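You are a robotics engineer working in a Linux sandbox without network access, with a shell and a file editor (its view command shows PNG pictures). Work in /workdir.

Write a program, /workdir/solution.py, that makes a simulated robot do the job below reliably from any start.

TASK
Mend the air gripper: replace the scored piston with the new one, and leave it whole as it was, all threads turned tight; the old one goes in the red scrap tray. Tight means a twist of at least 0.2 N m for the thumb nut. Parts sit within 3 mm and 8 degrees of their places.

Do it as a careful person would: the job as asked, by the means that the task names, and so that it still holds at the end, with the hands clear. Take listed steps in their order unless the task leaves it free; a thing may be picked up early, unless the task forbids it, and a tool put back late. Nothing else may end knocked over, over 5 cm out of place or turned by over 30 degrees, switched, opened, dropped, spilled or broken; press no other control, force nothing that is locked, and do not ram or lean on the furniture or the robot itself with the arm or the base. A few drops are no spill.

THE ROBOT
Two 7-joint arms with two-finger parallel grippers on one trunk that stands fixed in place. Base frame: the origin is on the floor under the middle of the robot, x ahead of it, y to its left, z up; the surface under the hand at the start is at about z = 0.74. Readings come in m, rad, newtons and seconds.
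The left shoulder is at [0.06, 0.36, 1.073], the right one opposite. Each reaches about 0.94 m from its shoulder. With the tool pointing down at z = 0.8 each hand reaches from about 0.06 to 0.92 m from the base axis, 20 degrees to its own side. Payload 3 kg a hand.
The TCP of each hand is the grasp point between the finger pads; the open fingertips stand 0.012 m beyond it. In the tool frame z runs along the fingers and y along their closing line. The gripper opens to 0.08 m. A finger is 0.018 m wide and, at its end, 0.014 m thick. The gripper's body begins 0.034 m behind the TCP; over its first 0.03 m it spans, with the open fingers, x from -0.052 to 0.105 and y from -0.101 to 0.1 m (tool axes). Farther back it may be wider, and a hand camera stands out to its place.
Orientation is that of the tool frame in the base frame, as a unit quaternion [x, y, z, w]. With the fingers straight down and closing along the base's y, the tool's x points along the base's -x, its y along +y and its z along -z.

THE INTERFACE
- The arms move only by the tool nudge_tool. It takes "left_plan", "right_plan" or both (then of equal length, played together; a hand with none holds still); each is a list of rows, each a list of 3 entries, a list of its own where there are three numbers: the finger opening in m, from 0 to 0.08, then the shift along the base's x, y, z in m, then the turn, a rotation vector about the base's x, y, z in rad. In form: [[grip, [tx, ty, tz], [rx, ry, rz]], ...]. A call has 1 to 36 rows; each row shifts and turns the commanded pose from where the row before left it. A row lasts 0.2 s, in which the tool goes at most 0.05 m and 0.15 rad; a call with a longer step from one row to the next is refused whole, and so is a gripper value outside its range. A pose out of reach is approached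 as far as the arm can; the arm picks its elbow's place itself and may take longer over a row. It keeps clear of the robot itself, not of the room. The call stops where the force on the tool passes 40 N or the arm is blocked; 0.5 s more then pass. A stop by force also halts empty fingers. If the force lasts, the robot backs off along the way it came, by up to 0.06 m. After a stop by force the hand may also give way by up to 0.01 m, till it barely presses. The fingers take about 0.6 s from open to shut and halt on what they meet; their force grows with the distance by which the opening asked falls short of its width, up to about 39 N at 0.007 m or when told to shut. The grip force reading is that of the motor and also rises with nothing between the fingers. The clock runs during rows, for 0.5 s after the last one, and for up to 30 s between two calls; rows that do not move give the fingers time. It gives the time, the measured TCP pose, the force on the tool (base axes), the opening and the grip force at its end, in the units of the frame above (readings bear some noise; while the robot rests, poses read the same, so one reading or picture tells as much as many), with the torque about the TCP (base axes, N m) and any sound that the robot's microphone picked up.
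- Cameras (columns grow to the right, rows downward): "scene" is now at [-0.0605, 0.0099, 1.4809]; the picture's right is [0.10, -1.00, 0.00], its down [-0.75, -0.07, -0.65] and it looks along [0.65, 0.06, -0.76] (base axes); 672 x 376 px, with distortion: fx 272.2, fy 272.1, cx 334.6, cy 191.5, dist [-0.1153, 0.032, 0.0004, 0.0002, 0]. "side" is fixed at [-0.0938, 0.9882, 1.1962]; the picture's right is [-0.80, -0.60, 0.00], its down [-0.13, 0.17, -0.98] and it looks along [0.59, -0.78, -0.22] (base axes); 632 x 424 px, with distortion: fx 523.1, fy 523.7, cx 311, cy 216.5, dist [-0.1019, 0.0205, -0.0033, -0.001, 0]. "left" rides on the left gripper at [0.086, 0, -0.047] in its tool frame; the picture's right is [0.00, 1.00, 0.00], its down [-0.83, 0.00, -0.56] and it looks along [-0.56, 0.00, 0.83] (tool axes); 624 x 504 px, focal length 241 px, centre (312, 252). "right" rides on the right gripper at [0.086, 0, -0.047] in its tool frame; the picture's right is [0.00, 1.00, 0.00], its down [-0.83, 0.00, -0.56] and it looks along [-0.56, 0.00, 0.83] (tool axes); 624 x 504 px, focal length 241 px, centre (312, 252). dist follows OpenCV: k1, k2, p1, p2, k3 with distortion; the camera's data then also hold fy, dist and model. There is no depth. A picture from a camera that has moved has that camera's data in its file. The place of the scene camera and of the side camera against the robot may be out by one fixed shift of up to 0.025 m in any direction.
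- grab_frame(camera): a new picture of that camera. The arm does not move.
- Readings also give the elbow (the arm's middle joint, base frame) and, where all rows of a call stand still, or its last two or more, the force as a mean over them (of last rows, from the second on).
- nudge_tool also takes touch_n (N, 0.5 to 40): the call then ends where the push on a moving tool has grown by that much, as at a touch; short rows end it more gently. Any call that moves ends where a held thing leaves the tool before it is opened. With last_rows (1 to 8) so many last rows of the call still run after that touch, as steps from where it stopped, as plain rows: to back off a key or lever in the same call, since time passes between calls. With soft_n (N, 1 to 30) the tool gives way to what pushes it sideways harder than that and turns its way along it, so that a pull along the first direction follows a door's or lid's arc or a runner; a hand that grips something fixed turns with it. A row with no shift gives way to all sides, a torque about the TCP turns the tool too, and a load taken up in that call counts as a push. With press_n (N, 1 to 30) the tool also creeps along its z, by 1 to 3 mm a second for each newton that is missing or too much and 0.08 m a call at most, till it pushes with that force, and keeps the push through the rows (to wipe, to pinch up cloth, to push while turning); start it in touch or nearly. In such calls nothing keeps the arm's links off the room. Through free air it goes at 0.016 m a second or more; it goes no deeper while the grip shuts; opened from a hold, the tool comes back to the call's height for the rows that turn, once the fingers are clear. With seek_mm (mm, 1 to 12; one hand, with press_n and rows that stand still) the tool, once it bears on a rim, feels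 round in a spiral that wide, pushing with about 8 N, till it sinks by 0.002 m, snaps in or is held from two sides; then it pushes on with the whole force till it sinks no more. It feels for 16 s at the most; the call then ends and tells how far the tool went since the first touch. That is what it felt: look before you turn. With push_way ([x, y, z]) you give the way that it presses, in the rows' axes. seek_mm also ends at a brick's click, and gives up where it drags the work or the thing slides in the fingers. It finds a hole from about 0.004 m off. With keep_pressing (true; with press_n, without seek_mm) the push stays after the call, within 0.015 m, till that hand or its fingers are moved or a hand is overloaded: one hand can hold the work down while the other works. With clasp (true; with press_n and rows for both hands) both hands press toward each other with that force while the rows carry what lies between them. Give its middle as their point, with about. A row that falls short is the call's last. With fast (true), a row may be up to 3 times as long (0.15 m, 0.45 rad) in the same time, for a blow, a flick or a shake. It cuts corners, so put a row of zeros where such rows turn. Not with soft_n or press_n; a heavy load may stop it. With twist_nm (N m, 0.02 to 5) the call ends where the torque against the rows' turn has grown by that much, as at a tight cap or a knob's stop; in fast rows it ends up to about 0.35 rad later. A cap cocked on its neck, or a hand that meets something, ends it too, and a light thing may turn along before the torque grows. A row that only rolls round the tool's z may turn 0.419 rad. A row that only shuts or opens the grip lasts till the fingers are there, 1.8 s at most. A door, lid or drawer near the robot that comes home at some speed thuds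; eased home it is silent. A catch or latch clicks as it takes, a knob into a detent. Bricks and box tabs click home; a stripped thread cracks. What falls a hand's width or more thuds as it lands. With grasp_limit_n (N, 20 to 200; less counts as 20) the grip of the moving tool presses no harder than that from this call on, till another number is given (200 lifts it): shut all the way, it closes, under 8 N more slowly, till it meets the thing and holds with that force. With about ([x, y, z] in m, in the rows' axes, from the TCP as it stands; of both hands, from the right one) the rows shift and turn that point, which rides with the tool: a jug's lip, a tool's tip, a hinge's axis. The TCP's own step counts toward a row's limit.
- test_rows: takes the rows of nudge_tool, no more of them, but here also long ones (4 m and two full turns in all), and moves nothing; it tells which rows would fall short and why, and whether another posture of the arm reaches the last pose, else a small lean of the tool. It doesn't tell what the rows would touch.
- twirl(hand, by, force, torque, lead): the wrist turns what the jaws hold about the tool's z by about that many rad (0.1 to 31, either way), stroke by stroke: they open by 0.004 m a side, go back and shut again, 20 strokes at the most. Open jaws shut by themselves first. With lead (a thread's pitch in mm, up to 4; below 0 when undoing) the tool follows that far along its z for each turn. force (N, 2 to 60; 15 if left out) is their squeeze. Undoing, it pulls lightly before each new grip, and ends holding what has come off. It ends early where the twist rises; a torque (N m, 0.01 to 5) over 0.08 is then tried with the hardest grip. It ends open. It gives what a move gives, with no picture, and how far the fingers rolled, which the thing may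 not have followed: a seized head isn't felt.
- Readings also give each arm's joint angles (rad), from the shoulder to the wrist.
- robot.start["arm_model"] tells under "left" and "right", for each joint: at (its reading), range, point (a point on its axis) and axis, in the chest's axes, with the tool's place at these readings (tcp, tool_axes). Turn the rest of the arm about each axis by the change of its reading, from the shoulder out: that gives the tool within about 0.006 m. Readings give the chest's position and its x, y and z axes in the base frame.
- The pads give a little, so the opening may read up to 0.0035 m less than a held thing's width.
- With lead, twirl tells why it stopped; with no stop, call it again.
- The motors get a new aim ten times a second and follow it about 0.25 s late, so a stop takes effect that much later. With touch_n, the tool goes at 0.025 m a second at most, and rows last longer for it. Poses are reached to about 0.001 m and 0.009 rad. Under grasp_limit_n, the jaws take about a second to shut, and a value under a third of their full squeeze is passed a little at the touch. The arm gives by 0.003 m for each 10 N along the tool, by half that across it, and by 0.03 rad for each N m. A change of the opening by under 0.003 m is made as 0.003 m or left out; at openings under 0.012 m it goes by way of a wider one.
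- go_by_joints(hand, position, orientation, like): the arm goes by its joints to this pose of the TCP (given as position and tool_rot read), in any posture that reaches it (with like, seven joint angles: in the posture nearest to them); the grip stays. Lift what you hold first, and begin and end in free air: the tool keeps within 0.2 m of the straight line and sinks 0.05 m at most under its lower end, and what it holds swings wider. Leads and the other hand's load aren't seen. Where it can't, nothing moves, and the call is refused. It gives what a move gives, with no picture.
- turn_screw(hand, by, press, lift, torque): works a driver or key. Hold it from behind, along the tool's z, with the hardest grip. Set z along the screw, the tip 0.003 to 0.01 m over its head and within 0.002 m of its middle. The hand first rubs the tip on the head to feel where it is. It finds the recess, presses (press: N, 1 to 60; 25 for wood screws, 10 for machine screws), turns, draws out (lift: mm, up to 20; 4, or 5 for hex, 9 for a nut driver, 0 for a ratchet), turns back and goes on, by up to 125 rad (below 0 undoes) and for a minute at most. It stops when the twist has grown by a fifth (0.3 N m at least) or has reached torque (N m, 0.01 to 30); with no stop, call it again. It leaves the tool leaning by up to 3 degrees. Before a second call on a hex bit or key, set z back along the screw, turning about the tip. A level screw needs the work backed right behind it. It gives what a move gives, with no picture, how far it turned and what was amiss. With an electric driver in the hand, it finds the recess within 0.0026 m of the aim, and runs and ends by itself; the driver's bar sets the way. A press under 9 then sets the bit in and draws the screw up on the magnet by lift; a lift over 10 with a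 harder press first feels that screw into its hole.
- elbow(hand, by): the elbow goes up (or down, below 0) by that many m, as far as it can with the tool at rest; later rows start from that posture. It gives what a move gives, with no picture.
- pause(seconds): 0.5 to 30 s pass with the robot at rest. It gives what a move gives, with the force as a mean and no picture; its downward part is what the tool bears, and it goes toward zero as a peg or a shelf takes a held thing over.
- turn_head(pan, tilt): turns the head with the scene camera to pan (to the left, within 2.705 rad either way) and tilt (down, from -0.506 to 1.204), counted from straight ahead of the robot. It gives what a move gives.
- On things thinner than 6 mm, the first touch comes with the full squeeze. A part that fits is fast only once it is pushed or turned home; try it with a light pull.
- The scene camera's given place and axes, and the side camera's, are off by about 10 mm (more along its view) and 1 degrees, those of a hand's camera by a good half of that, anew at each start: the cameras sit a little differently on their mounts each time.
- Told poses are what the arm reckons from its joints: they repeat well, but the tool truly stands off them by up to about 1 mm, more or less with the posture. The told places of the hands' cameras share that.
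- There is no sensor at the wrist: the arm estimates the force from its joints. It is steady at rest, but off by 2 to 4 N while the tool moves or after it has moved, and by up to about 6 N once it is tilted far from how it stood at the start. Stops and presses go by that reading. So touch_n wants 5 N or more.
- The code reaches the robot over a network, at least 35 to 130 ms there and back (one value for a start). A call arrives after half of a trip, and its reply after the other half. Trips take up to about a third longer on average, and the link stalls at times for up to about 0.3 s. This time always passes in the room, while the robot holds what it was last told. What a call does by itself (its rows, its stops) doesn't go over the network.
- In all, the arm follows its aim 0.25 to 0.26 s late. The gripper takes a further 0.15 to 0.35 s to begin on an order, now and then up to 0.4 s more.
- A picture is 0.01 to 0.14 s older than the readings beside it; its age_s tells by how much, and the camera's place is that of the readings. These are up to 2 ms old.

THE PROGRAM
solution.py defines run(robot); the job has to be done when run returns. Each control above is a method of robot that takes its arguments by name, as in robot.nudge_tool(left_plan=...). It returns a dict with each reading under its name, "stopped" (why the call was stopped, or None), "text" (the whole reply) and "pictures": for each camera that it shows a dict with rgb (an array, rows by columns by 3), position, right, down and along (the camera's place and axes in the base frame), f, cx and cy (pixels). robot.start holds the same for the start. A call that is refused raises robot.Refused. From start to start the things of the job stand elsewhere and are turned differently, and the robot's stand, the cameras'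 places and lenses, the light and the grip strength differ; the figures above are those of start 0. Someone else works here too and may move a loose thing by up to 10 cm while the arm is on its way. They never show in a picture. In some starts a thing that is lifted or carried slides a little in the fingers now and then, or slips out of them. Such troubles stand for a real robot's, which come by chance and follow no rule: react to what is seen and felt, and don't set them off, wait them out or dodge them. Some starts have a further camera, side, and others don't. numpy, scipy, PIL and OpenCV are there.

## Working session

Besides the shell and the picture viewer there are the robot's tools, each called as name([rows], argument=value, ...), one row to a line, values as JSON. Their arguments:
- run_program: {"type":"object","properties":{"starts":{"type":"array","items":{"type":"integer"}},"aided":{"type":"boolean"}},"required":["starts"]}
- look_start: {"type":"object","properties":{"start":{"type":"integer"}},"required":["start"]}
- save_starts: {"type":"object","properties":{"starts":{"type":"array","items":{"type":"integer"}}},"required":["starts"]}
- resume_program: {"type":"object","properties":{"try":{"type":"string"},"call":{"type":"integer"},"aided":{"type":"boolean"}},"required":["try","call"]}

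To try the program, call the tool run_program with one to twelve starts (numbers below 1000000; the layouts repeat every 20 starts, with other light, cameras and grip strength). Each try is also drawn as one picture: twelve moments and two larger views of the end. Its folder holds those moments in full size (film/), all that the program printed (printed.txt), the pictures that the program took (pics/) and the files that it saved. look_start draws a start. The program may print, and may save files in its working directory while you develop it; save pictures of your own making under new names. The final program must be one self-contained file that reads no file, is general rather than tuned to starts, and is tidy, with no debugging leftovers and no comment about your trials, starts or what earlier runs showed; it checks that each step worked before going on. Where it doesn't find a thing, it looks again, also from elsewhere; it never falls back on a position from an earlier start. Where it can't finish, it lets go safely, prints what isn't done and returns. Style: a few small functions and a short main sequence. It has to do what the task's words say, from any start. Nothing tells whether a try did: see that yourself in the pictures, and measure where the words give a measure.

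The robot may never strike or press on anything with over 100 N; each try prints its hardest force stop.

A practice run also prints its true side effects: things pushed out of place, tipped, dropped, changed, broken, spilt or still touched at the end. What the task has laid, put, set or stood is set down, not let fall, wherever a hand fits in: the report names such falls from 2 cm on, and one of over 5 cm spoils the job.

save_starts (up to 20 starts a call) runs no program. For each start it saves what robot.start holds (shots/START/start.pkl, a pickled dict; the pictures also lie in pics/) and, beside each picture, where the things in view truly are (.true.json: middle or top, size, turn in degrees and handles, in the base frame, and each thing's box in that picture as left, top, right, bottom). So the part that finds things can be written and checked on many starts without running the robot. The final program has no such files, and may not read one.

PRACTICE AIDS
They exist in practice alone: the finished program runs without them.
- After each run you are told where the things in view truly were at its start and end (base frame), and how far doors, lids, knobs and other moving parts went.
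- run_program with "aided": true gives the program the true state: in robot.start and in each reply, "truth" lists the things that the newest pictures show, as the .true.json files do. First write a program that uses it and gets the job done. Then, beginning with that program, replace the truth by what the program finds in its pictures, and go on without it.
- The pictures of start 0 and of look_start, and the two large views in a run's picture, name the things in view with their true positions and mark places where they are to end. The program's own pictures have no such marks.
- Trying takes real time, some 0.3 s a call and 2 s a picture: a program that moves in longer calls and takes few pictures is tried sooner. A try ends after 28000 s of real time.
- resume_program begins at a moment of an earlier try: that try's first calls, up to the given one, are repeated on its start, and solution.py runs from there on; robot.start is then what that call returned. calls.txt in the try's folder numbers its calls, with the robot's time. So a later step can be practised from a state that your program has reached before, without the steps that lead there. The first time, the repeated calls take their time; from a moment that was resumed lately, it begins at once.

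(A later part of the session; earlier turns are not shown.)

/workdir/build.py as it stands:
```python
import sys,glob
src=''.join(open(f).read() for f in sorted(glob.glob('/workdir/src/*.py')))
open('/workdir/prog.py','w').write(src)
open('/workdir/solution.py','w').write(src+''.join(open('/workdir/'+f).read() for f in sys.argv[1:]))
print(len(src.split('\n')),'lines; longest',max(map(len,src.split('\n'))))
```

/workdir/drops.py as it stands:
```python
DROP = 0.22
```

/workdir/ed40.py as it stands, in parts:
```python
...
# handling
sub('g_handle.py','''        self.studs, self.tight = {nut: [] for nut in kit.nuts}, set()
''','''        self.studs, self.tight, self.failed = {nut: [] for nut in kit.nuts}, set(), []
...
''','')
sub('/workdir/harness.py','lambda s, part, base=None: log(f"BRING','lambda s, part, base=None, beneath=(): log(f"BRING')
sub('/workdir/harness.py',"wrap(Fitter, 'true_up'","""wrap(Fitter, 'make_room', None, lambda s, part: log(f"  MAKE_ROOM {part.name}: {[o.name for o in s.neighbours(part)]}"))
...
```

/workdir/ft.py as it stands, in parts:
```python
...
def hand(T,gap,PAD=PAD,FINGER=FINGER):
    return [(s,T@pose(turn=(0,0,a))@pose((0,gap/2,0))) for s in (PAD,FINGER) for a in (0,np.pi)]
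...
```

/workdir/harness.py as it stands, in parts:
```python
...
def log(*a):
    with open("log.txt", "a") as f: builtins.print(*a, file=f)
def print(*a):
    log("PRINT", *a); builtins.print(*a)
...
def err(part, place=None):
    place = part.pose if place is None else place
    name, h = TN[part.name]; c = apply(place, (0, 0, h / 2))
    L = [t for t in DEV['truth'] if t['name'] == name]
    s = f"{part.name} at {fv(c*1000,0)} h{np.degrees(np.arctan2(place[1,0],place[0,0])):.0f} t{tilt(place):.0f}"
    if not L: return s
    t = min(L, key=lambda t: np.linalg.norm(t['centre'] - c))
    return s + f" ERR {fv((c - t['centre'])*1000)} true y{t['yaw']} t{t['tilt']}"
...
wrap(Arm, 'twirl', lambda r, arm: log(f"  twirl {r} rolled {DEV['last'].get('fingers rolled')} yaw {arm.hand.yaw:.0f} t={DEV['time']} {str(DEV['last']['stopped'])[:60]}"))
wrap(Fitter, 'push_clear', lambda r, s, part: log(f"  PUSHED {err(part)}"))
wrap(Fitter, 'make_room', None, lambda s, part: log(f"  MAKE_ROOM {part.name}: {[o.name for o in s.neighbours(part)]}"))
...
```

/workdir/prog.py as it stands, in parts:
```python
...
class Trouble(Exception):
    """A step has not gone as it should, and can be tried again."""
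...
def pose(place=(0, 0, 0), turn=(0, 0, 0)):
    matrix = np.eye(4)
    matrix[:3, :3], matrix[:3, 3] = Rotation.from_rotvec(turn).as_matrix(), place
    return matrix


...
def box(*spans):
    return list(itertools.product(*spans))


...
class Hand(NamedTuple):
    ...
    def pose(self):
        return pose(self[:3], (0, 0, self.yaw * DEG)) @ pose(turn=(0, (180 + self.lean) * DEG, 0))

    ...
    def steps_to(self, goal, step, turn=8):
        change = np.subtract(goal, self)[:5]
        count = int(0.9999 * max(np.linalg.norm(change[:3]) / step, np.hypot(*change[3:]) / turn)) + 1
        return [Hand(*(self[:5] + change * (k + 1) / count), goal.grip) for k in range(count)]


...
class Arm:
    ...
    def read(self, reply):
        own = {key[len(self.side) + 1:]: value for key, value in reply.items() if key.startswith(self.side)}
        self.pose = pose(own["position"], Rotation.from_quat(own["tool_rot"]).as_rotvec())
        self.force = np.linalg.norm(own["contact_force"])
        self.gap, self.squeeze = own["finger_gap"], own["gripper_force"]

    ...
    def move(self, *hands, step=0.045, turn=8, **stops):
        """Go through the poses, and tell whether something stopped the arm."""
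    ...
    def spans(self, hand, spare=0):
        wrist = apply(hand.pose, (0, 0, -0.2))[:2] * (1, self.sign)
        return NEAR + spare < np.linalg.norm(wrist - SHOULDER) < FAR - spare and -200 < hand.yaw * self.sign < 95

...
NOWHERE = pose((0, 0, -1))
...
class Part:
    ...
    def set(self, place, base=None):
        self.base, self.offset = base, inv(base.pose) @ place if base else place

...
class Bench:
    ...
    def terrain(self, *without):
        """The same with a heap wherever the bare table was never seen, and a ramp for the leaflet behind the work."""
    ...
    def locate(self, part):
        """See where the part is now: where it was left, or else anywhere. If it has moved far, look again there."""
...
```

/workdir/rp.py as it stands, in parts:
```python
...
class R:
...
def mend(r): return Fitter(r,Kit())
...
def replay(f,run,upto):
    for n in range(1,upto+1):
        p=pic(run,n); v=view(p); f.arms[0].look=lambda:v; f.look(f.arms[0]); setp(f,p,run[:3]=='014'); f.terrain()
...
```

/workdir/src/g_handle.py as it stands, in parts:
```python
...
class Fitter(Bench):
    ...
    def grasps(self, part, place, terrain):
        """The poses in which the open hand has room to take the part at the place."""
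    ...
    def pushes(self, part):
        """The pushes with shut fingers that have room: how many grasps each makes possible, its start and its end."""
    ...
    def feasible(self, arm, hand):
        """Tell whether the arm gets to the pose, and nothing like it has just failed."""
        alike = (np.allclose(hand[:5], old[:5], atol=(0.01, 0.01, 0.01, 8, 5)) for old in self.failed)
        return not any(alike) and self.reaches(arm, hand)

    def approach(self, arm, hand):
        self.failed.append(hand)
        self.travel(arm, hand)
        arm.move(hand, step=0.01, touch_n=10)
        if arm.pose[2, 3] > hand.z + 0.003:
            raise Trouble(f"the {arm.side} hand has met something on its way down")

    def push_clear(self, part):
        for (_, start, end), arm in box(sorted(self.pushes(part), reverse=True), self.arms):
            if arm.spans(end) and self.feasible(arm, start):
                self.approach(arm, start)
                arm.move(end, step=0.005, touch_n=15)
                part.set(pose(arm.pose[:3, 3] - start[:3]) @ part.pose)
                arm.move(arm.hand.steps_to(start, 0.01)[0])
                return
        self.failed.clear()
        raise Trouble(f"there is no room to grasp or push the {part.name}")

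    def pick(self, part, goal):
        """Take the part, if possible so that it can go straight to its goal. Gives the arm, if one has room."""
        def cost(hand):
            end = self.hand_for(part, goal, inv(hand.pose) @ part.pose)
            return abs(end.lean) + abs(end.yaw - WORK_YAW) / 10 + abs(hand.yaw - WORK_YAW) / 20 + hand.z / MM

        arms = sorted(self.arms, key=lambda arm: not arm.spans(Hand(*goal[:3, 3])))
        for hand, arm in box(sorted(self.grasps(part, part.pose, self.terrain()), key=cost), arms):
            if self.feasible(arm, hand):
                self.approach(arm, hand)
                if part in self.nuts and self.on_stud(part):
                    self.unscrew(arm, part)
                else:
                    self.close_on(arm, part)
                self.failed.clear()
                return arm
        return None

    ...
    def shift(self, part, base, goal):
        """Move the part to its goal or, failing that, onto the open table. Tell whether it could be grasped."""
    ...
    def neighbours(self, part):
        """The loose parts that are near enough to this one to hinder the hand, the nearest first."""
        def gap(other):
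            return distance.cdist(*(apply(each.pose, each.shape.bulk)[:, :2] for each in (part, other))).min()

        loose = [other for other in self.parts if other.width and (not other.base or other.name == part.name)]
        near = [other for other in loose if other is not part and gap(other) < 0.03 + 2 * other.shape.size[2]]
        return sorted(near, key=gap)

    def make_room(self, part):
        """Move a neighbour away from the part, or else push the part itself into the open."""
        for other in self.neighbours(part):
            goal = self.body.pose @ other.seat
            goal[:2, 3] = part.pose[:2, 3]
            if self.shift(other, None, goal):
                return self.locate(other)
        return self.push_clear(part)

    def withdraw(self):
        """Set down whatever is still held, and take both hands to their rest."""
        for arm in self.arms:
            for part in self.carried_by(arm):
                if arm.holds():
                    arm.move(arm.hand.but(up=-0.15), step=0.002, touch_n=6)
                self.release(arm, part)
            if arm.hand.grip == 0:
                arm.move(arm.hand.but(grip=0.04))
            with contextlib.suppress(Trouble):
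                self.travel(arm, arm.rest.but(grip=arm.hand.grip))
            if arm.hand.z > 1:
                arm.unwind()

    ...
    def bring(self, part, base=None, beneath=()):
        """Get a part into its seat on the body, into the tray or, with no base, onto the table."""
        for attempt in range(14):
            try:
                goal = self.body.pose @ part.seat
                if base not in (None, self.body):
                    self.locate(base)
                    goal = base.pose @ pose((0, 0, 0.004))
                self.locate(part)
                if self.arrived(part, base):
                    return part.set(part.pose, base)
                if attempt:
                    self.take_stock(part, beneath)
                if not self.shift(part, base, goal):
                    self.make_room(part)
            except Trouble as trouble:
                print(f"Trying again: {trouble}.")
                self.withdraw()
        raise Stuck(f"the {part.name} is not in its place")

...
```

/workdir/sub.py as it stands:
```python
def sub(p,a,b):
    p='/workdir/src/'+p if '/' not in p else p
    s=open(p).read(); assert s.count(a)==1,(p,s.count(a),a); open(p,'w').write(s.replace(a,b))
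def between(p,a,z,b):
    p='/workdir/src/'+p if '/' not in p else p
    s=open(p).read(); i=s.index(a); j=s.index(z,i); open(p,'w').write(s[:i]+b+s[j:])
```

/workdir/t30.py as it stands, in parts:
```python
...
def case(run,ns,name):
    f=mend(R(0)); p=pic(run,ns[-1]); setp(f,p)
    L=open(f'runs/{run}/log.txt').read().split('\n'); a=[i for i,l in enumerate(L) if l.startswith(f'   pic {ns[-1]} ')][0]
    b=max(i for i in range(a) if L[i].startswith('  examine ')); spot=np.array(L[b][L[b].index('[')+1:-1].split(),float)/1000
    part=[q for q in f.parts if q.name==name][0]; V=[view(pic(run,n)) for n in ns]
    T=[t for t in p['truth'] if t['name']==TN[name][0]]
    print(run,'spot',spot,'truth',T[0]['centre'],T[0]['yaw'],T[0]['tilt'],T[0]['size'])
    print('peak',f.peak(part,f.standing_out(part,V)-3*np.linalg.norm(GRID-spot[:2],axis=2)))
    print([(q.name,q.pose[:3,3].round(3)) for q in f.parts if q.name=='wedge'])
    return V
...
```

run_program(starts=[61,62], aided=true)

```text
start 61: the program ran to its end; ended at 1362 s after 899 calls; force stops 0; side effects: none; picture: runs/021_start61/film.png
truly, at the start (base frame, m): new piston middle [0.608, 0.26, 0.77], turned -168.0 degrees; guide plate middle [0.62, 0.1, 0.813], turned -90.0 degrees; brass wedge middle [0.62, 0.1, 0.82], turned -90.0 degrees; gripper jaw middle [0.62, 0.069, 0.847], turned -90.0 degrees; gripper jaw middle [0.62, 0.13, 0.847], turned 90.0 degrees; cover plate middle [0.62, 0.1, 0.834], turned -90.0 degrees; thumb nut middle [0.62, 0.17, 0.848], turned -90.0 degrees; thumb nut middle [0.62, 0.03, 0.848], turned -90.0 degrees; scrap top [0.61, -0.24, 0.744], turned -90.0 degrees; red scrap tray middle [0.61, -0.24, 0.757], turned -90.0 degrees; leaflet middle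 [0.836, 0.089, 0.873], turned -80.0 degrees
truly, at the end (base frame, m): new piston middle [0.36, 0.0, 0.77], turned -168.0 degrees; guide plate middle [0.62, 0.1, 0.813], turned -90.0 degrees; brass wedge middle [0.62, 0.1, 0.82], turned -90.0 degrees; gripper jaw middle [0.54, 0.138, 0.757], turned 172.0 degrees; gripper jaw middle [0.44, 0.276, 0.779], turned 90.0 degrees; cover plate middle [0.487, 0.068, 0.744], turned -101.0 degrees; thumb nut middle [0.61, 0.37, 0.75], turned -90.0 degrees; thumb nut middle [0.46, -0.09, 0.75], turned -91.0 degrees; scrap top [0.61, -0.24, 0.744], turned -90.0 degrees
Trying again: the left hand was stopped on its way, or has lost its load.
Trying again: the left hand was stopped on its way, or has lost its load.
Trying again: the left hand was stopped on its way, or has lost its load.
Trying again: the left hand was stopped on its way, or has lost its load.
Trying again: the left hand was stopped on its way, or has lost its load.
Trying again: the left hand was stopped on its way, or has lost its load.
The air gripper is not mended: the jaw is not in its place.

start 62: the program ran to its end; ended at 1905 s after 1266 calls; force stops 1, the hardest at 40 N; side effects: none; picture: runs/021_start62/film.png
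truly, at the start (base frame, m): new piston middle [0.527, 0.127, 0.77], turned -173.0 degrees; guide plate middle [0.67, 0.15, 0.813], turned -90.0 degrees; brass wedge middle [0.67, 0.15, 0.82], turned -90.0 degrees; gripper jaw middle [0.67, 0.119, 0.847], turned -90.0 degrees; gripper jaw middle [0.67, 0.18, 0.847], turned 90.0 degrees; cover plate middle [0.67, 0.15, 0.834], turned -90.0 degrees; thumb nut middle [0.67, 0.22, 0.848], turned -90.0 degrees; thumb nut middle [0.67, 0.08, 0.848], turned -90.0 degrees; scrap top [0.66, -0.19, 0.744], turned -90.0 degrees; red scrap tray middle [0.66, -0.19, 0.757], turned -90.0 degrees
truly, at the end (base frame, m): new piston middle [0.67, 0.15, 0.794], turned -176.0 degrees; guide plate middle [0.67, 0.15, 0.813], turned -90.0 degrees; brass wedge middle [0.587, 0.169, 0.749], turned -94.0 degrees; gripper jaw middle [0.45, 0.023, 0.779], turned -90.0 degrees; gripper jaw middle [0.65, 0.387, 0.779], turned 90.0 degrees; cover plate middle [0.46, 0.323, 0.744], turned -90.0 degrees; thumb nut middle [0.671, 0.305, 0.75], turned -65.0 degrees; thumb nut middle [0.51, -0.039, 0.75], turned -94.0 degrees; scored piston middle [0.66, -0.199, 0.774], turned -86.0 degrees; scrap top [0.659, -0.19, 0.744], turned -90.0 degrees
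Trying again: the left hand was stopped on its way, or has lost its load.
Trying again: the left hand was stopped on its way, or has lost its load.
Trying again: the fingers have not closed on the scored piston.
Trying again: the right hand was stopped on its way, or has lost its load.
Trying again: the left hand was stopped on its way, or has lost its load.
Trying again: the left hand was stopped on its way, or has lost its load.
Trying again: the left hand was stopped on its way, or has lost its load.
Trying again: the left hand was stopped on its way, or has lost its load.
Trying again: the left hand was stopped on its way, or has lost its load.
The air gripper is not mended: the wedge is not in its place.
```

```bash
cd /workdir; grep -v '^    \. \|^   pic' runs/021_start61/log.txt | cut -c1-170 | awk '/BRING jaw/{p=1} p' | head -150
```

```text
BRING jaw -> None t=493.4 c267 wall=752
  examine jaw [620 130 847]
  fit 0.72 moved 0.8 jaw at [619 130 846] h0 t0 ERR [-0.6 0.2 -0.5] true y90.0 t0
  examined -> True jaw at [620 130 846] h0 t0 ERR [-0.5 0.3 -0.5] true y90.0 t0
  hold ok 1.54 vs 1.55 by 0.0 jaw at [480 276 789] h-0 t0 ERR [-0.1 0.0 -0.2] true y90.0 t1
  lowered ok short -0.7
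  examine jaw [480 277 779]
  fit 0.89 moved 1.1 jaw at [481 276 778] h1 t0 ERR [-0.4 -0.9 -0.6] true y90.0 t0
  examined -> True jaw at [481 276 779] h1 t0 ERR [-0.3 -0.8 0.0] true y90.0 t0
BRING jaw -> None t=532.6 c294 wall=802
  examine jaw [620 69 847]
  fit 0.77 moved 1.0 jaw at [619 69 847] h-180 t0 ERR [-0.9 -0.4 -0.3] true y-90.0 t0
  examined -> True jaw at [619 68 847] h-180 t0 ERR [-0.9 -0.7 -0.3] true y-90.0 t0
INJECT at row 3 of 12 across
PRINT Trying again: the left hand was stopped on its way, or has lost its load.
  unwind from [-0.46 -0.50 0.03 2.49 0.02 1.15 -0.43] t=562.4
  UNWOUND left [420.0 519.8 1100.5] [-0.03 -0.53 -0.34 2.49 -0.19 1.16 -0.26] t=563.9 None
  unwind from [0.22 -0.59 -0.56 2.48 -0.32 1.19 -0.14] t=565.2
  UNWOUND right [420.0 -520.2 1100.2] [0.20 -0.59 -0.54 2.48 -0.31 1.19 -0.15] t=566.1 None
  examine jaw [531 83 807]
  fit 0.27 moved 4.6 jaw at [528 79 806] h178 t0 ERR [-11.6 -59.1 49.0] true y172.0 t91
  anyhow 0.71 jaw at [539 138 755] h-178 t92 ERR [-0.7 -0.1 -1.9] true y172.0 t91
  examined -> True jaw at [539 138 755] h-178 t92 ERR [-0.7 -0.1 -1.9] true y172.0 t91
  examine jaw [539 138 755]
  fit 0.72 moved 0.6 jaw at [540 138 755] h-179 t92 ERR [-0.3 -0.4 -1.6] true y172.0 t91
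  examined -> True jaw at [540 138 755] h-179 t92 ERR [-0.3 -0.4 -1.6] true y172.0 t91
  STOCK jaw: ['cover plate', 'new piston', 'jaw']
  examine cover plate [489 68 744]
  fit 1.02 moved 2.9 cover plate at [487 68 744] h-11 t0 ERR [-0.2 -0.3 -0.5] true y-101.0 t180
  examined -> True cover plate at [487 68 744] h-11 t0 ERR [-0.2 -0.3 0.0] true y-101.0 t180
  examine new piston [608 259 770]
  fit 0.78 moved 0.4 new piston at [608 259 770] h-0 t0 ERR [0.3 -0.6 -0.4] true y-168.0 t0
  examined -> True new piston at [608 259 770] h-0 t0 ERR [0.3 -0.6 0.0] true y-168.0 t0
  examine jaw [481 276 779]
  fit 0.87 moved 0.6 jaw at [481 276 779] h1 t0 ERR [-0.3 -0.6 -0.5] true y90.0 t0
  examined -> True jaw at [481 277 779] h1 t0 ERR [-0.3 -0.5 0.0] true y90.0 t0
  MAKE_ROOM jaw: ['cover plate', 'new piston', 'jaw']
  hold SLID 0.97 vs 1.04 by 2.3 new piston at [339 51 778] h-0 t1 ERR [-0.9 0.8 1.0] true y-168.0 t0
  hold ok 1.05 vs 1.06 by 0.0 new piston at [360 1 780] h-0 t0 ERR [-0.3 0.7 0.8] true y-168.0 t1
  lowered ok short 1.2
  examine new piston [360 1 770]
  fit 0.79 moved 0.9 new piston at [360 -0 770] h0 t0 ERR [0.1 -0.1 -0.2] true y-168.0 t0
  examined -> True new piston at [360 -0 770] h0 t0 ERR [0.0 -0.1 0.0] true y-168.0 t0
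  examine jaw [540 138 755]
  fit 0.74 moved 0.2 jaw at [540 138 756] h-179 t92 ERR [-0.2 -0.3 -1.4] true y172.0 t91
  examined -> True jaw at [540 138 756] h-179 t92 ERR [-0.2 -0.3 -1.4] true y172.0 t91
  STOCK jaw: ['cover plate', 'jaw']
  examine cover plate [487 68 744]
  fit 1.03 moved 0.8 cover plate at [487 68 743] h-11 t0 ERR [-0.0 -0.2 -0.7] true y-101.0 t180
  examined -> True cover plate at [487 68 744] h-11 t0 ERR [-0.0 -0.2 0.0] true y-101.0 t180
  examine jaw [481 276 779]
  fit 0.89 moved 0.6 jaw at [481 277 778] h0 t0 ERR [-0.4 -0.4 -0.5] true y90.0 t0
  examined -> True jaw at [481 277 779] h0 t0 ERR [-0.4 -0.4 0.0] true y90.0 t0
  MAKE_ROOM jaw: ['cover plate', 'jaw']
  hold ok 1.49 vs 1.50 by 0.0 jaw at [500 296 789] h-0 t0 ERR [-0.1 0.2 -0.1] true y90.0 t0
  lowered ok short -0.1
  examine jaw [500 296 779]
  fit 0.89 moved 1.0 jaw at [500 296 778] h2 t0 ERR [0.1 -0.9 -0.7] true y90.0 t0
  examined -> True jaw at [500 296 779] h2 t0 ERR [0.3 -0.7 0.0] true y90.0 t0
  examine jaw [540 138 756]
  fit 0.74 moved 0.2 jaw at [540 138 756] h-179 t92 ERR [-0.3 -0.2 -1.4] true y172.0 t91
  examined -> True jaw at [540 138 756] h-179 t92 ERR [-0.3 -0.2 -1.4] true y172.0 t91
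  STOCK jaw: ['cover plate', 'jaw']
  examine cover plate [487 68 744]
  fit 1.01 moved 0.2 cover plate at [487 68 744] h-11 t0 ERR [-0.1 -0.3 -0.1] true y-101.0 t180
  examined -> True cover plate at [487 68 744] h-11 t0 ERR [-0.1 -0.3 0.0] true y-101.0 t180
  examine jaw [500 296 779]
  fit 0.89 moved 0.6 jaw at [500 296 779] h1 t0 ERR [0.2 -0.6 -0.4] true y90.0 t0
  examined -> True jaw at [500 296 779] h1 t0 ERR [0.2 -0.5 0.0] true y90.0 t0
  MAKE_ROOM jaw: ['cover plate', 'jaw']
  hold ok 1.50 vs 1.54 by 0.0 jaw at [500 296 789] h0 t0 ERR [-0.2 0.5 0.1] true y90.0 t0
  lowered ok short 0.1
  examine jaw [500 296 779]
  fit 0.89 moved 1.5 jaw at [500 295 778] h2 t0 ERR [0.0 -0.8 -0.8] true y90.0 t0
  examined -> True jaw at [500 295 779] h2 t0 ERR [0.2 -0.7 0.0] true y90.0 t0
  examine jaw [540 138 756]
  fit 0.74 moved 0.2 jaw at [540 138 756] h-179 t92 ERR [-0.5 -0.2 -1.5] true y172.0 t91
  examined -> True jaw at [540 138 756] h-179 t92 ERR [-0.5 -0.2 -1.5] true y172.0 t91
  STOCK jaw: ['cover plate', 'jaw']
  examine cover plate [487 68 744]
  fit 1.01 moved 0.5 cover plate at [487 68 744] h-11 t0 ERR [-0.2 -0.3 -0.4] true y-101.0 t180
  examined -> True cover plate at [487 68 744] h-11 t0 ERR [-0.2 -0.3 0.0] true y-101.0 t180
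  examine jaw [500 295 779]
  fit 0.91 moved 0.5 jaw at [500 295 779] h2 t0 ERR [0.2 -0.7 -0.4] true y90.0 t0
  examined -> True jaw at [500 295 779] h2 t0 ERR [0.4 -0.5 0.0] true y90.0 t0
  MAKE_ROOM jaw: ['cover plate', 'jaw']
  hold ok 1.52 vs 1.53 by 0.0 jaw at [499 296 789] h-0 t0 ERR [-0.5 0.5 -0.2] true y90.0 t0
  lowered ok short 0.0
  examine jaw [500 296 779]
  fit 0.88 moved 0.7 jaw at [500 296 778] h0 t0 ERR [-0.6 0.2 -0.5] true y90.0 t0
  examined -> True jaw at [500 296 779] h0 t0 ERR [-0.6 0.2 0.0] true y90.0 t0
  examine jaw [540 138 755]
  fit 0.73 moved 0.4 jaw at [540 138 756] h-179 t92 ERR [-0.4 -0.2 -1.1] true y172.0 t91
  examined -> True jaw at [540 138 756] h-179 t92 ERR [-0.4 -0.2 -1.1] true y172.0 t91
  STOCK jaw: ['cover plate', 'jaw']
  examine cover plate [487 68 744]
  fit 1.01 moved 0.5 cover plate at [487 68 744] h-11 t0 ERR [-0.1 -0.2 -0.5] true y-101.0 t180
  examined -> True cover plate at [487 68 744] h-11 t0 ERR [-0.1 -0.1 0.0] true y-101.0 t180
  examine jaw [500 296 779]
  fit 0.88 moved 0.5 jaw at [500 296 779] h0 t0 ERR [-0.8 0.1 -0.4] true y90.0 t0
  examined -> True jaw at [500 296 779] h0 t0 ERR [-0.8 0.1 0.0] true y90.0 t0
  MAKE_ROOM jaw: ['cover plate', 'jaw']
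INJECT at row 1 of 2 across
PRINT Trying again: the left hand was stopped on its way, or has lost its load.
  unwind from [-0.06 -0.53 -0.33 2.49 -0.17 1.16 -0.27] t=879.9
  UNWOUND left [420.3 520.3 1100.0] [-0.06 -0.52 -0.32 2.48 -0.17 1.16 -0.27] t=880.8 None
  unwind from [0.19 -0.58 -0.53 2.48 -0.31 1.20 -0.15] t=882.0
  UNWOUND right [419.8 -519.6 1100.1] [0.19 -0.58 -0.54 2.48 -0.31 1.19 -0.15] t=882.9 None
  examine jaw [540 138 756]
  fit 0.73 moved 0.4 jaw at [540 138 756] h-179 t92 ERR [-0.4 -0.5 -1.4] true y172.0 t91
  examined -> True jaw at [540 138 756] h-179 t92 ERR [-0.4 -0.5 -1.4] true y172.0 t91
  STOCK jaw: ['cover plate', 'jaw']
  examine cover plate [487 68 744]
  fit 1.02 moved 0.6 cover plate at [487 68 743] h-11 t0 ERR [-0.1 -0.2 -0.6] true y-101.0 t180
  examined -> True cover plate at [487 68 744] h-11 t0 ERR [-0.1 -0.3 0.0] true y-101.0 t180
  examine jaw [500 296 789]
  fit 0.55 moved 0.8 jaw at [500 297 788] h-1 t0 ERR [-0.5 -0.4 9.3] true y90.0 t0
  examined -> True jaw at [499 297 788] h-1 t0 ERR [-0.5 -0.4 9.3] true y90.0 t0
  MAKE_ROOM jaw: ['cover plate', 'jaw']
  hold SLID 0.98 vs 1.44 by 9.5 jaw at [500 295 779] h-0 t1 ERR [-0.1 -0.6 0.4] true y90.0 t0
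  hold ok 1.54 vs 1.54 by 0.0 jaw at [440 276 789] h0 t0 ERR [-0.4 -1.2 -0.1] true y90.0 t1
  lowered ok short 0.4
  examine jaw [440 275 779]
  fit 0.88 moved 1.0 jaw at [440 275 778] h3 t0 ERR [-0.8 -0.5 -0.7] true y91.0 t0
  examined -> True jaw at [440 276 779] h3 t0 ERR [-0.7 -0.4 0.0] true y91.0 t0
  examine jaw [540 138 756]
  fit 0.75 moved 0.3 jaw at [540 138 756] h-179 t92 ERR [-0.4 -0.2 -1.4] true y172.0 t91
  examined -> True jaw at [540 138 756] h-179 t92 ERR [-0.4 -0.2 -1.4] true y172.0 t91
  STOCK jaw: ['cover plate', 'jaw']
  examine cover plate [487 68 744]
  fit 1.01 moved 0.4 cover plate at [487 68 744] h-11 t0 ERR [-0.1 -0.3 -0.4] true y-101.0 t180
  examined -> True cover plate at [487 68 744] h-11 t0 ERR [-0.1 -0.3 0.0] true y-101.0 t180
  examine jaw [440 276 779]
  fit 0.87 moved 0.7 jaw at [440 276 778] h3 t0 ERR [-0.7 -0.4 -0.7] true y91.0 t0
  examined -> True jaw at [440 276 779] h3 t0 ERR [-0.5 -0.3 0.0] true y91.0 t0
  MAKE_ROOM jaw: ['cover plate', 'jaw']
INJECT at row 0 of 2 across
PRINT Trying again: the left hand was stopped on its way, or has lost its load.
  unwind from [-0.36 -0.50 -0.05 2.50 -0.03 1.14 -0.39] t=996.3
  UNWOUND left [419.7 520.1 1099.8] [-0.03 -0.53 -0.35 2.49 -0.19 1.16 -0.26] t=997.7 None
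  unwind from [0.19 -0.58 -0.53 2.48 -0.30 1.19 -0.15] t=999.0
  UNWOUND right [420.6 -520.4 1100.1] [0.19 -0.58 -0.53 2.48 -0.30 1.19 -0.15] t=999.9 None
  examine jaw [540 138 756]
  fit 0.74 moved 0.3 jaw at [540 138 755] h-180 t92 ERR [-0.4 -0.3 -1.7] true y172.0 t91
  examined -> True jaw at [540 138 755] h-180 t92 ERR [-0.4 -0.3 -1.7] true y172.0 t91
  STOCK jaw: ['cover plate', 'jaw']
  examine cover plate [487 68 744]
  fit 1.01 moved 0.6 cover plate at [487 68 743] h-11 t0 ERR [-0.2 -0.4 -0.6] true y-101.0 t180
  examined -> True cover plate at [487 68 744] h-11 t0 ERR [-0.2 -0.4 0.0] true y-101.0 t180
  examine jaw [440 275 789]
```

View /workdir/runs/021_start61/film.png

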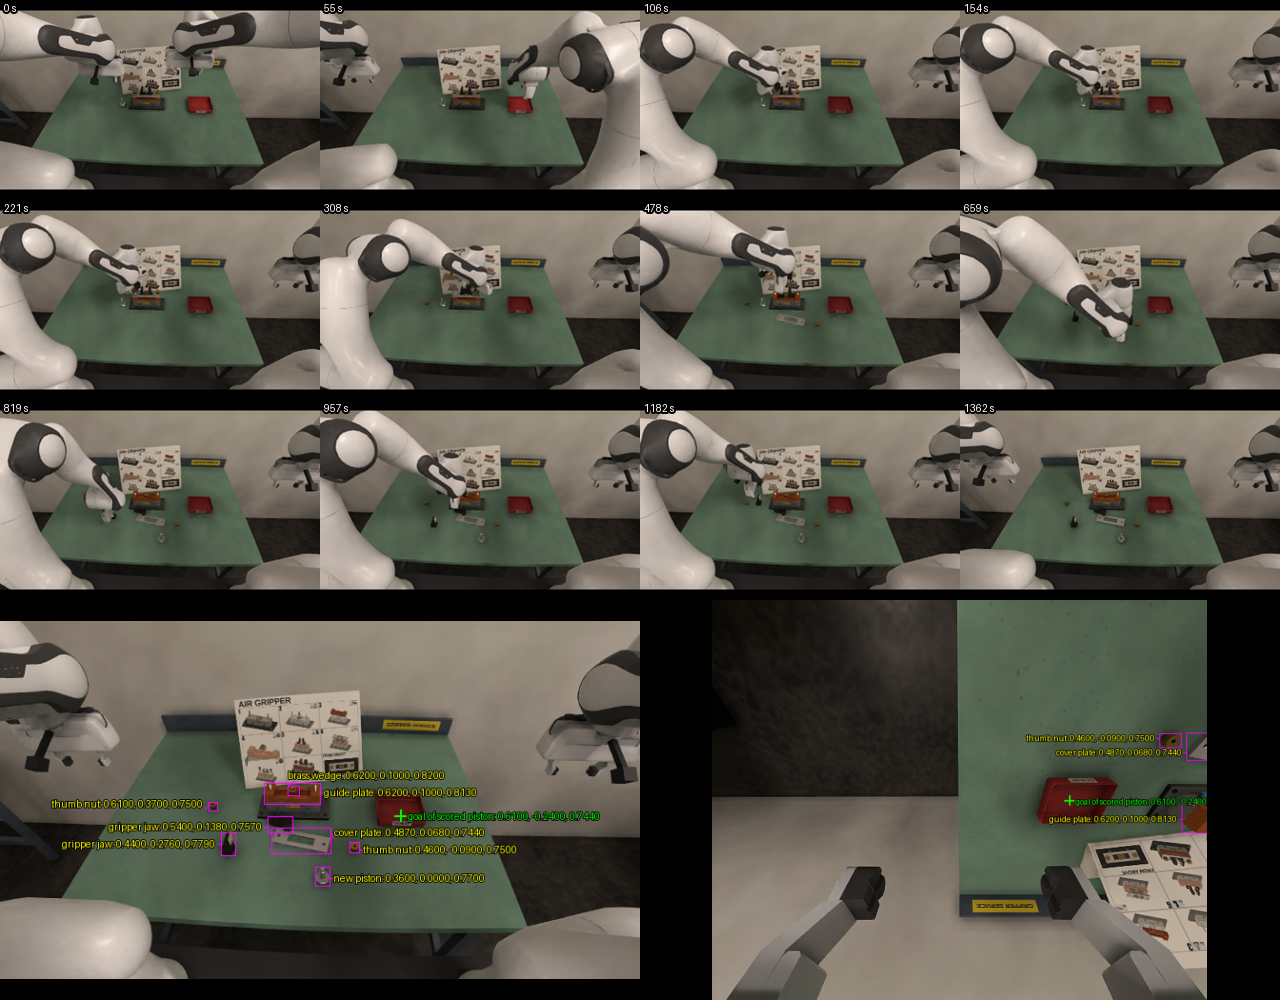

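```bash
cd /workdir; grep -v '^    \. \|^   pic\|unwind\|UNWOUND\|^  examine \|^  fit' runs/021_start62/log.txt | cut -c1-150 | awk '/BRING wedge/{p=1} p' | head -130; grep twirl runs/021_start62/log.txt | head; tail -1 runs/021_start62/log.txt
```

```text
BRING wedge -> None t=535.8 c322 wall=794
  examined -> True wedge at [670 149 819] h0 t0 ERR [-0.2 -0.6 -0.7] true y-90.0 t0
  hold ok 1.34 vs 1.35 by 0.0 wedge at [410 209 758] h0 t0 ERR [0.4 0.0 -1.2] true y-90.0 t0
  lowered ok short -0.9
  examined -> True wedge at [411 209 748] h-0 t0 ERR [0.6 0.1 -0.5] true y-90.0 t0
BRING guide plate -> None t=570.7 c349 wall=843
  examined -> True guide plate at [670 150 811] h0 t0 ERR [0.5 -0.1 -1.8] true y-90.0 t0
INJECT at row 2 of 10 lift
PRINT Trying again: the left hand was stopped on its way, or has lost its load.
  anyhow 0.40 guide plate at [661 150 830] h171 t83 ERR [-9.3 -0.2 17.0] true y-90.0 t0
  examined -> False guide plate at [670 149 840] h0 t0 ERR [-0.2 -0.9 27.2] true y-90.0 t0
 find guide plate
  anyhow 0.68 guide plate at [670 150 812] h-0 t0 ERR [-0.1 -0.1 -1.3] true y-90.0 t0
  examined -> True guide plate at [670 150 812] h-0 t0 ERR [-0.0 -0.1 -1.3] true y-90.0 t0
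  STOCK guide plate: ['thumb nut', 'new piston', 'jaw', 'jaw']
  examined -> True thumb nut at [671 305 750] h-0 t0 ERR [0.4 -0.4 0.5] true y-65.0 t0
  examined -> True new piston at [527 127 770] h0 t0 ERR [0.2 -0.0 0.0] true y-173.0 t0
  examined -> True jaw at [650 386 779] h0 t0 ERR [0.1 -0.8 0.0] true y90.0 t0
  examined -> True jaw at [480 44 779] h180 t0 ERR [-0.3 0.5 0.0] true y-90.0 t0
  hold ok 1.19 vs 1.25 by 0.0 guide plate at [412 -120 767] h-0 t0 ERR [0.6 0.9 -1.4] true y-90.0 t0
  lowered ok short -1.1
  examined -> True guide plate at [411 -121 757] h0 t0 ERR [-0.3 0.0 0.0] true y-90.0 t0
BRING scored piston -> scrap tray t=731.9 c450 wall=1053
  examined -> True scrap tray at [660 -190 758] h0 t0 ERR [0.1 -0.5 0.5] true y-90.0 t0
  examined -> True scored piston at [669 149 793] h0 t0 ERR [-0.5 0.4 -0.6] true y-90.0 t0
  hold ok 1.17 vs 1.18 by 0.0 scored piston at [409 -279 779] h0 t0 ERR [0.1 -0.5 -1.0] true y-90.0 t1
  lowered ok short -0.4
  examined -> True scrap tray at [660 -191 758] h0 t0 ERR [-0.2 -0.6 0.5] true y-90.0 t0
  examined -> True scored piston at [409 -279 770] h-0 t0 ERR [0.3 -0.0 0.0] true y-89.0 t0
  STOCK scored piston: ['guide plate']
  examined -> True guide plate at [411 -121 757] h0 t0 ERR [-0.5 0.0 0.0] true y-90.0 t0
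PRINT Trying again: the fingers have not closed on the scored piston.
  examined -> True scrap tray at [660 -191 758] h0 t0 ERR [0.0 -0.6 0.5] true y-90.0 t0
  anyhow 0.62 scored piston at [475 -239 770] h1 t0 ERR [0.1 0.7 -0.4] true y-89.0 t0
  examined -> True scored piston at [475 -239 770] h0 t0 ERR [-0.0 0.7 0.0] true y-89.0 t0
  examined -> True scored piston at [475 -240 770] h0 t0 ERR [-0.4 0.5 0.0] true y-89.0 t0
  STOCK scored piston: ['guide plate']
  examined -> True guide plate at [411 -121 757] h0 t0 ERR [-0.3 0.2 0.0] true y-90.0 t0
INJECT at row 7 of 9 across
PRINT Trying again: the right hand was stopped on its way, or has lost its load.
  examined -> True scrap tray at [658 -191 758] h0 t0 ERR [-0.5 -0.8 0.5] true y-90.0 t0
  anyhow 0.55 scored piston at [660 -200 774] h-0 t0 ERR [-0.1 -0.7 -0.2] true y-86.0 t0
  examined -> True scored piston at [660 -200 774] h-0 t0 ERR [-0.1 -0.7 -0.2] true y-86.0 t0
BRING new piston -> air gripper t=942.4 c581 wall=1301
  examined -> True new piston at [527 127 770] h0 t0 ERR [0.3 0.1 0.0] true y-173.0 t0
INJECT at row 2 of 8 across
PRINT Trying again: the left hand was stopped on its way, or has lost its load.
  anyhow 0.81 new piston at [586 131 770] h1 t0 ERR [-0.1 -0.0 0.1] true y-176.0 t0
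  examined -> True new piston at [586 131 770] h-0 t0 ERR [-0.1 -0.0 0.0] true y-176.0 t0
  STOCK new piston: ['jaw']
  examined -> True jaw at [480 43 779] h-179 t0 ERR [0.2 0.4 0.0] true y-90.0 t0
  hold ok 0.95 vs 0.96 by 0.0 new piston at [671 150 836] h0 t0 ERR [0.6 -0.8 0.7] true y-175.0 t0
  lowered ok short 0.2
  examined -> True new piston at [670 150 793] h0 t0 ERR [0.1 -0.2 -0.8] true y-175.0 t0
BRING guide plate -> air gripper t=1051.8 c640 wall=1413
  examined -> True guide plate at [410 -121 757] h0 t0 ERR [-0.6 0.0 0.0] true y-90.0 t0
INJECT at row 17 of 18 across
PRINT Trying again: the left hand was stopped on its way, or has lost its load.
  anyhow 0.62 guide plate at [670 150 812] h0 t5 ERR [0.4 0.2 -1.5] true y-90.0 t0
  examined -> True guide plate at [670 150 812] h0 t5 ERR [0.4 0.2 -1.5] true y-90.0 t0
BRING wedge -> air gripper t=1095.1 c671 wall=1491
  examined -> True wedge at [411 209 748] h-0 t0 ERR [0.7 -0.1 -0.5] true y-90.0 t0
INJECT at row 8 of 13 across
PRINT Trying again: the left hand was stopped on its way, or has lost its load.
  anyhow 0.74 wedge at [587 169 747] h-5 t0 ERR [-0.0 0.2 -1.8] true y-94.0 t0
  examined -> True wedge at [587 169 748] h-5 t0 ERR [-0.0 0.2 -0.5] true y-94.0 t0
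  examined -> True wedge at [588 169 748] h-5 t0 ERR [0.7 0.0 -0.5] true y-94.0 t0
  STOCK wedge: ['cover plate', 'jaw', 'jaw']
  examined -> True cover plate at [530 294 744] h0 t0 ERR [-0.6 -0.1 0.0] true y-90.0 t0
  examined -> True jaw at [480 43 779] h-180 t0 ERR [0.0 0.4 0.0] true y-90.0 t0
  examined -> True jaw at [650 386 779] h0 t0 ERR [0.1 -0.6 0.0] true y90.0 t0
  MAKE_ROOM wedge: ['cover plate', 'jaw', 'jaw']
  hold ok 1.33 vs 1.33 by 0.0 cover plate at [460 323 754] h0 t0 ERR [-0.1 -0.1 -0.7] true y-90.0 t0
  lowered ok short -0.2
  examined -> True cover plate at [460 324 744] h-0 t0 ERR [-0.4 0.7 0.0] true y-90.0 t0
  examined -> True wedge at [587 169 748] h-4 t0 ERR [0.2 0.1 -0.5] true y-94.0 t0
  STOCK wedge: ['jaw', 'jaw']
  examined -> True jaw at [480 44 779] h-179 t0 ERR [-0.1 0.6 0.0] true y-90.0 t0
  examined -> True jaw at [650 386 779] h1 t0 ERR [-0.2 -0.6 0.0] true y90.0 t0
  MAKE_ROOM wedge: ['jaw', 'jaw']
INJECT at row 5 of 7 across
PRINT Trying again: the left hand was stopped on its way, or has lost its load.
  examined -> True wedge at [587 169 748] h-5 t0 ERR [0.3 0.2 -0.5] true y-94.0 t0
  STOCK wedge: ['jaw', 'jaw']
  anyhow 0.78 jaw at [390 125 778] h-179 t0 ERR [-0.3 0.1 -1.1] true y-89.0 t0
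  examined -> True jaw at [390 125 779] h-179 t0 ERR [-0.3 0.0 0.0] true y-89.0 t0
  examined -> True jaw at [650 386 779] h0 t0 ERR [0.2 -0.9 0.0] true y90.0 t0
  MAKE_ROOM wedge: ['jaw', 'jaw']
  hold ok 1.36 vs 1.38 by 0.0 jaw at [440 34 789] h180 t0 ERR [0.2 0.1 0.2] true y-90.0 t0
  lowered ok short -0.0
  examined -> True jaw at [440 34 779] h-180 t0 ERR [0.4 0.1 0.0] true y-90.0 t0
  examined -> True wedge at [587 169 748] h-4 t0 ERR [0.4 0.1 -0.5] true y-94.0 t0
  STOCK wedge: ['jaw', 'jaw']
  examined -> True jaw at [440 34 779] h-180 t0 ERR [0.3 -0.1 0.0] true y-90.0 t0
  examined -> True jaw at [650 386 779] h0 t0 ERR [0.2 -0.7 0.0] true y90.0 t0
  MAKE_ROOM wedge: ['jaw', 'jaw']
  hold ok 1.36 vs 1.37 by 0.0 jaw at [390 134 789] h180 t0 ERR [0.3 0.3 0.4] true y-90.0 t0
  lowered ok short 0.1
  examined -> True jaw at [390 134 779] h180 t0 ERR [0.3 -0.6 0.0] true y-90.0 t0
  examined -> True wedge at [587 169 748] h-5 t0 ERR [0.5 -0.1 -0.5] true y-94.0 t0
  STOCK wedge: ['jaw', 'jaw']
  examined -> True jaw at [390 134 779] h180 t0 ERR [0.5 -0.6 0.0] true y-90.0 t0
  examined -> True jaw at [650 387 779] h0 t0 ERR [-0.0 -0.5 0.0] true y90.0 t0
  MAKE_ROOM wedge: ['jaw', 'jaw']
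  hold ok 1.34 vs 1.37 by 0.0 jaw at [390 134 789] h180 t0 ERR [-0.2 -0.5 0.4] true y-90.0 t0
  lowered ok short 0.1
  examined -> True jaw at [390 134 779] h179 t0 ERR [0.1 0.1 0.0] true y-90.0 t0
  examined -> True wedge at [588 169 748] h-5 t0 ERR [0.6 0.2 -0.5] true y-94.0 t0
  STOCK wedge: ['jaw', 'jaw']
  examined -> True jaw at [390 134 779] h-180 t0 ERR [0.5 0.0 0.0] true y-90.0 t0
  examined -> True jaw at [650 386 779] h0 t0 ERR [0.1 -1.0 0.0] true y90.0 t0
  MAKE_ROOM wedge: ['jaw', 'jaw']
  hold ok 1.33 vs 1.38 by 0.0 jaw at [450 24 789] h-180 t0 ERR [0.3 1.1 0.1] true y-90.0 t0
  lowered ok short 0.0
  examined -> True jaw at [451 23 779] h-180 t0 ERR [-0.2 0.2 0.0] true y-90.0 t0
  examined -> True wedge at [588 169 748] h-5 t0 ERR [0.5 0.1 -0.5] true y-94.0 t0
  STOCK wedge: ['jaw', 'jaw']
  examined -> True jaw at [451 23 779] h-179 t0 ERR [-0.2 0.2 0.0] true y-90.0 t0
  examined -> True jaw at [650 387 779] h-0 t0 ERR [0.0 -0.5 0.0] true y90.0 t0
  MAKE_ROOM wedge: ['jaw', 'jaw']
  hold ok 1.35 vs 1.37 by 0.0 jaw at [390 134 789] h180 t0 ERR [0.0 0.1 0.1] true y-90.0 t0
  lowered ok short 0.1
  examined -> True jaw at [390 134 779] h179 t0 ERR [0.3 0.4 0.0] true y-90.0 t0
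  examined -> True wedge at [587 169 748] h-4 t0 ERR [0.4 -0.2 -0.5] true y-94.0 t0
  STOCK wedge: ['jaw', 'jaw']
  examined -> True jaw at [390 134 779] h-180 t0 ERR [0.4 0.3 0.0] true y-90.0 t0
  examined -> True jaw at [650 386 779] h-0 t0 ERR [0.1 -0.5 0.0] true y90.0 t0
  MAKE_ROOM wedge: ['jaw', 'jaw']
INJECT at row 0 of 3 lift
PRINT Trying again: the left hand was stopped on its way, or has lost its load.
END 1904.7 calls 1266 wall 2286 cpu 207
```

```bash
cd /workdir; cat > ed41.py <<'E'
from sub import *
between('g_handle.py','    def push_clear(self','    def pick(self','''    def push_clear(self, part):
        """Push the part into the open, and tell whether there was room for that."""
        for (_, start, end), arm in box(sorted(self.pushes(part), reverse=True), self.arms):
            if arm.spans(end) and self.feasible(arm, start):
                self.approach(arm, start)
                arm.move(end, step=0.005, touch_n=15)
                part.set(pose(arm.pose[:3, 3] - start[:3]) @ part.pose)
                arm.move(arm.hand.steps_to(start, 0.01)[0])
                return True
        return False

''')
between('g_handle.py','    def make_room(self','    def withdraw(self','''    def make_room(self, part):
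        """Move the nearest neighbour that can be grasped away from the part."""
        for other in self.neighbours(part):
            goal = self.body.pose @ other.seat
            goal[:2, 3] = part.pose[:2, 3]
            if self.shift(other, None, goal):
                return self.locate(other)
        self.failed.clear()
        raise Trouble(f"there is no room to grasp or push the {part.name}")

''')
sub('g_handle.py','gap(other) < 0.03 + 2 * other.shape.size[2]]','gap(other) < 0.03 + 1.2 * other.shape.size[2]]')
sub('g_handle.py','''                if not self.shift(part, base, goal):
''','''                if not (self.shift(part, base, goal) or self.push_clear(part)):
''')
sub('/workdir/harness.py','log(f"  PUSHED {err(part)}")','log(f"  PUSHED {r} {err(part)}")')
E
python3 ed41.py; python3 build.py; cat > t31.py <<'E'
from rp import *
for run,key,idx in (('021_start61','MAKE_ROOM jaw',7),('021_start62','MAKE_ROOM wedge',5),('020_start46','no room',4)):
    L=open(f'runs/{run}/log.txt').read().split('\n'); a=[i for i,l in enumerate(L) if key in l][0]
    n=max(int(l.split()[1]) for l in L[:a] if l.startswith('   pic'))
    f=mend(R(int(run[-2:]))); replay(f,run,n); part=f.parts[idx]
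    if run[:3]=='020': f.parts[5].set(NOWHERE)
    t=time.time(); P=sorted(f.pushes(part),reverse=True); print(run,n,part.name,part.pose[:3,3],len(list(f.grasps(part,part.pose,f.terrain()))),len(P),round(time.time()-t,1),[(o.name,len(list(f.grasps(o,o.pose,f.terrain())))) for o in f.neighbours(part)])
    for g,s,e in P[:4]: print('  ',round(g,2),np.array(s),np.array(e[:3]))
E
timeout 500 python3 t31.py
```

```text
998 lines; longest 120
021_start61 42 jaw [0.53 0.1  0.76] 0 13 4.0 [('cover plate', 0), ('guide plate', 6), ('scored piston', 0), ('wedge', 10), ('new piston', 60), ('jaw', 14)]
   0.88 [  0.54   0.08   0.77   0.   -12.     0.  ] [0.54 0.2  0.77]
   -0.12 [  0.54   0.2    0.77   0.   -12.     0.  ] [0.54 0.08 0.77]
   -0.16 [  0.54   0.2    0.77   0.   -12.     0.  ] [0.54 0.12 0.77]
   -0.16 [  0.54   0.08   0.77   0.   -12.     0.  ] [0.54 0.16 0.77]
021_start62 108 wedge [0.59 0.17 0.74] 0 25 3.9 [('cover plate', 13), ('guide plate', 6), ('new piston', 0), ('jaw', 14)]
   4.88 [  0.59   0.13   0.76   0.   -12.     0.  ] [0.59 0.25 0.76]
   4.62 [  0.59   0.13   0.76   0.   -25.     0.  ] [0.59 0.25 0.76]
   4.36 [   0.59    0.13    0.76 -180.     38.      0.  ] [0.59 0.25 0.76]
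   0.84 [  0.59   0.13   0.76   0.   -12.     0.  ] [0.59 0.21 0.76]
020_start46 68 guide plate [ 0.45 -0.06  0.74] 0 29 3.6 [('jaw', 14), ('thumb nut', 2), ('jaw', 14)]
   7.62 [   0.45   -0.06    0.77 -180.    -25.      0.  ] [0.45 0.06 0.77]
   7.62 [ 0.45 -0.06  0.77  0.   25.    0.  ] [0.45 0.06 0.77]
   7.36 [ 0.45 -0.06  0.77  0.   38.    0.  ] [0.45 0.06 0.77]
   7.12 [ 0.45 -0.06  0.77  0.   50.    0.  ] [0.45 0.06 0.77]
```

```bash
cd /workdir; python3 build.py harness.py; timeout 300 python3 mock2.py; tail -2 /tmp/mk/log.txt; python3 build.py harness.py drops.py
```

```text
998 lines; longest 120
  UNWOUND right [420.0 -520.0 1100.0] [0.20 -0.06 0.09 2.00 0.01 1.20 0.29] t=286.0 None
END 286.0 calls 587 wall 8 cpu 9
998 lines; longest 120
```

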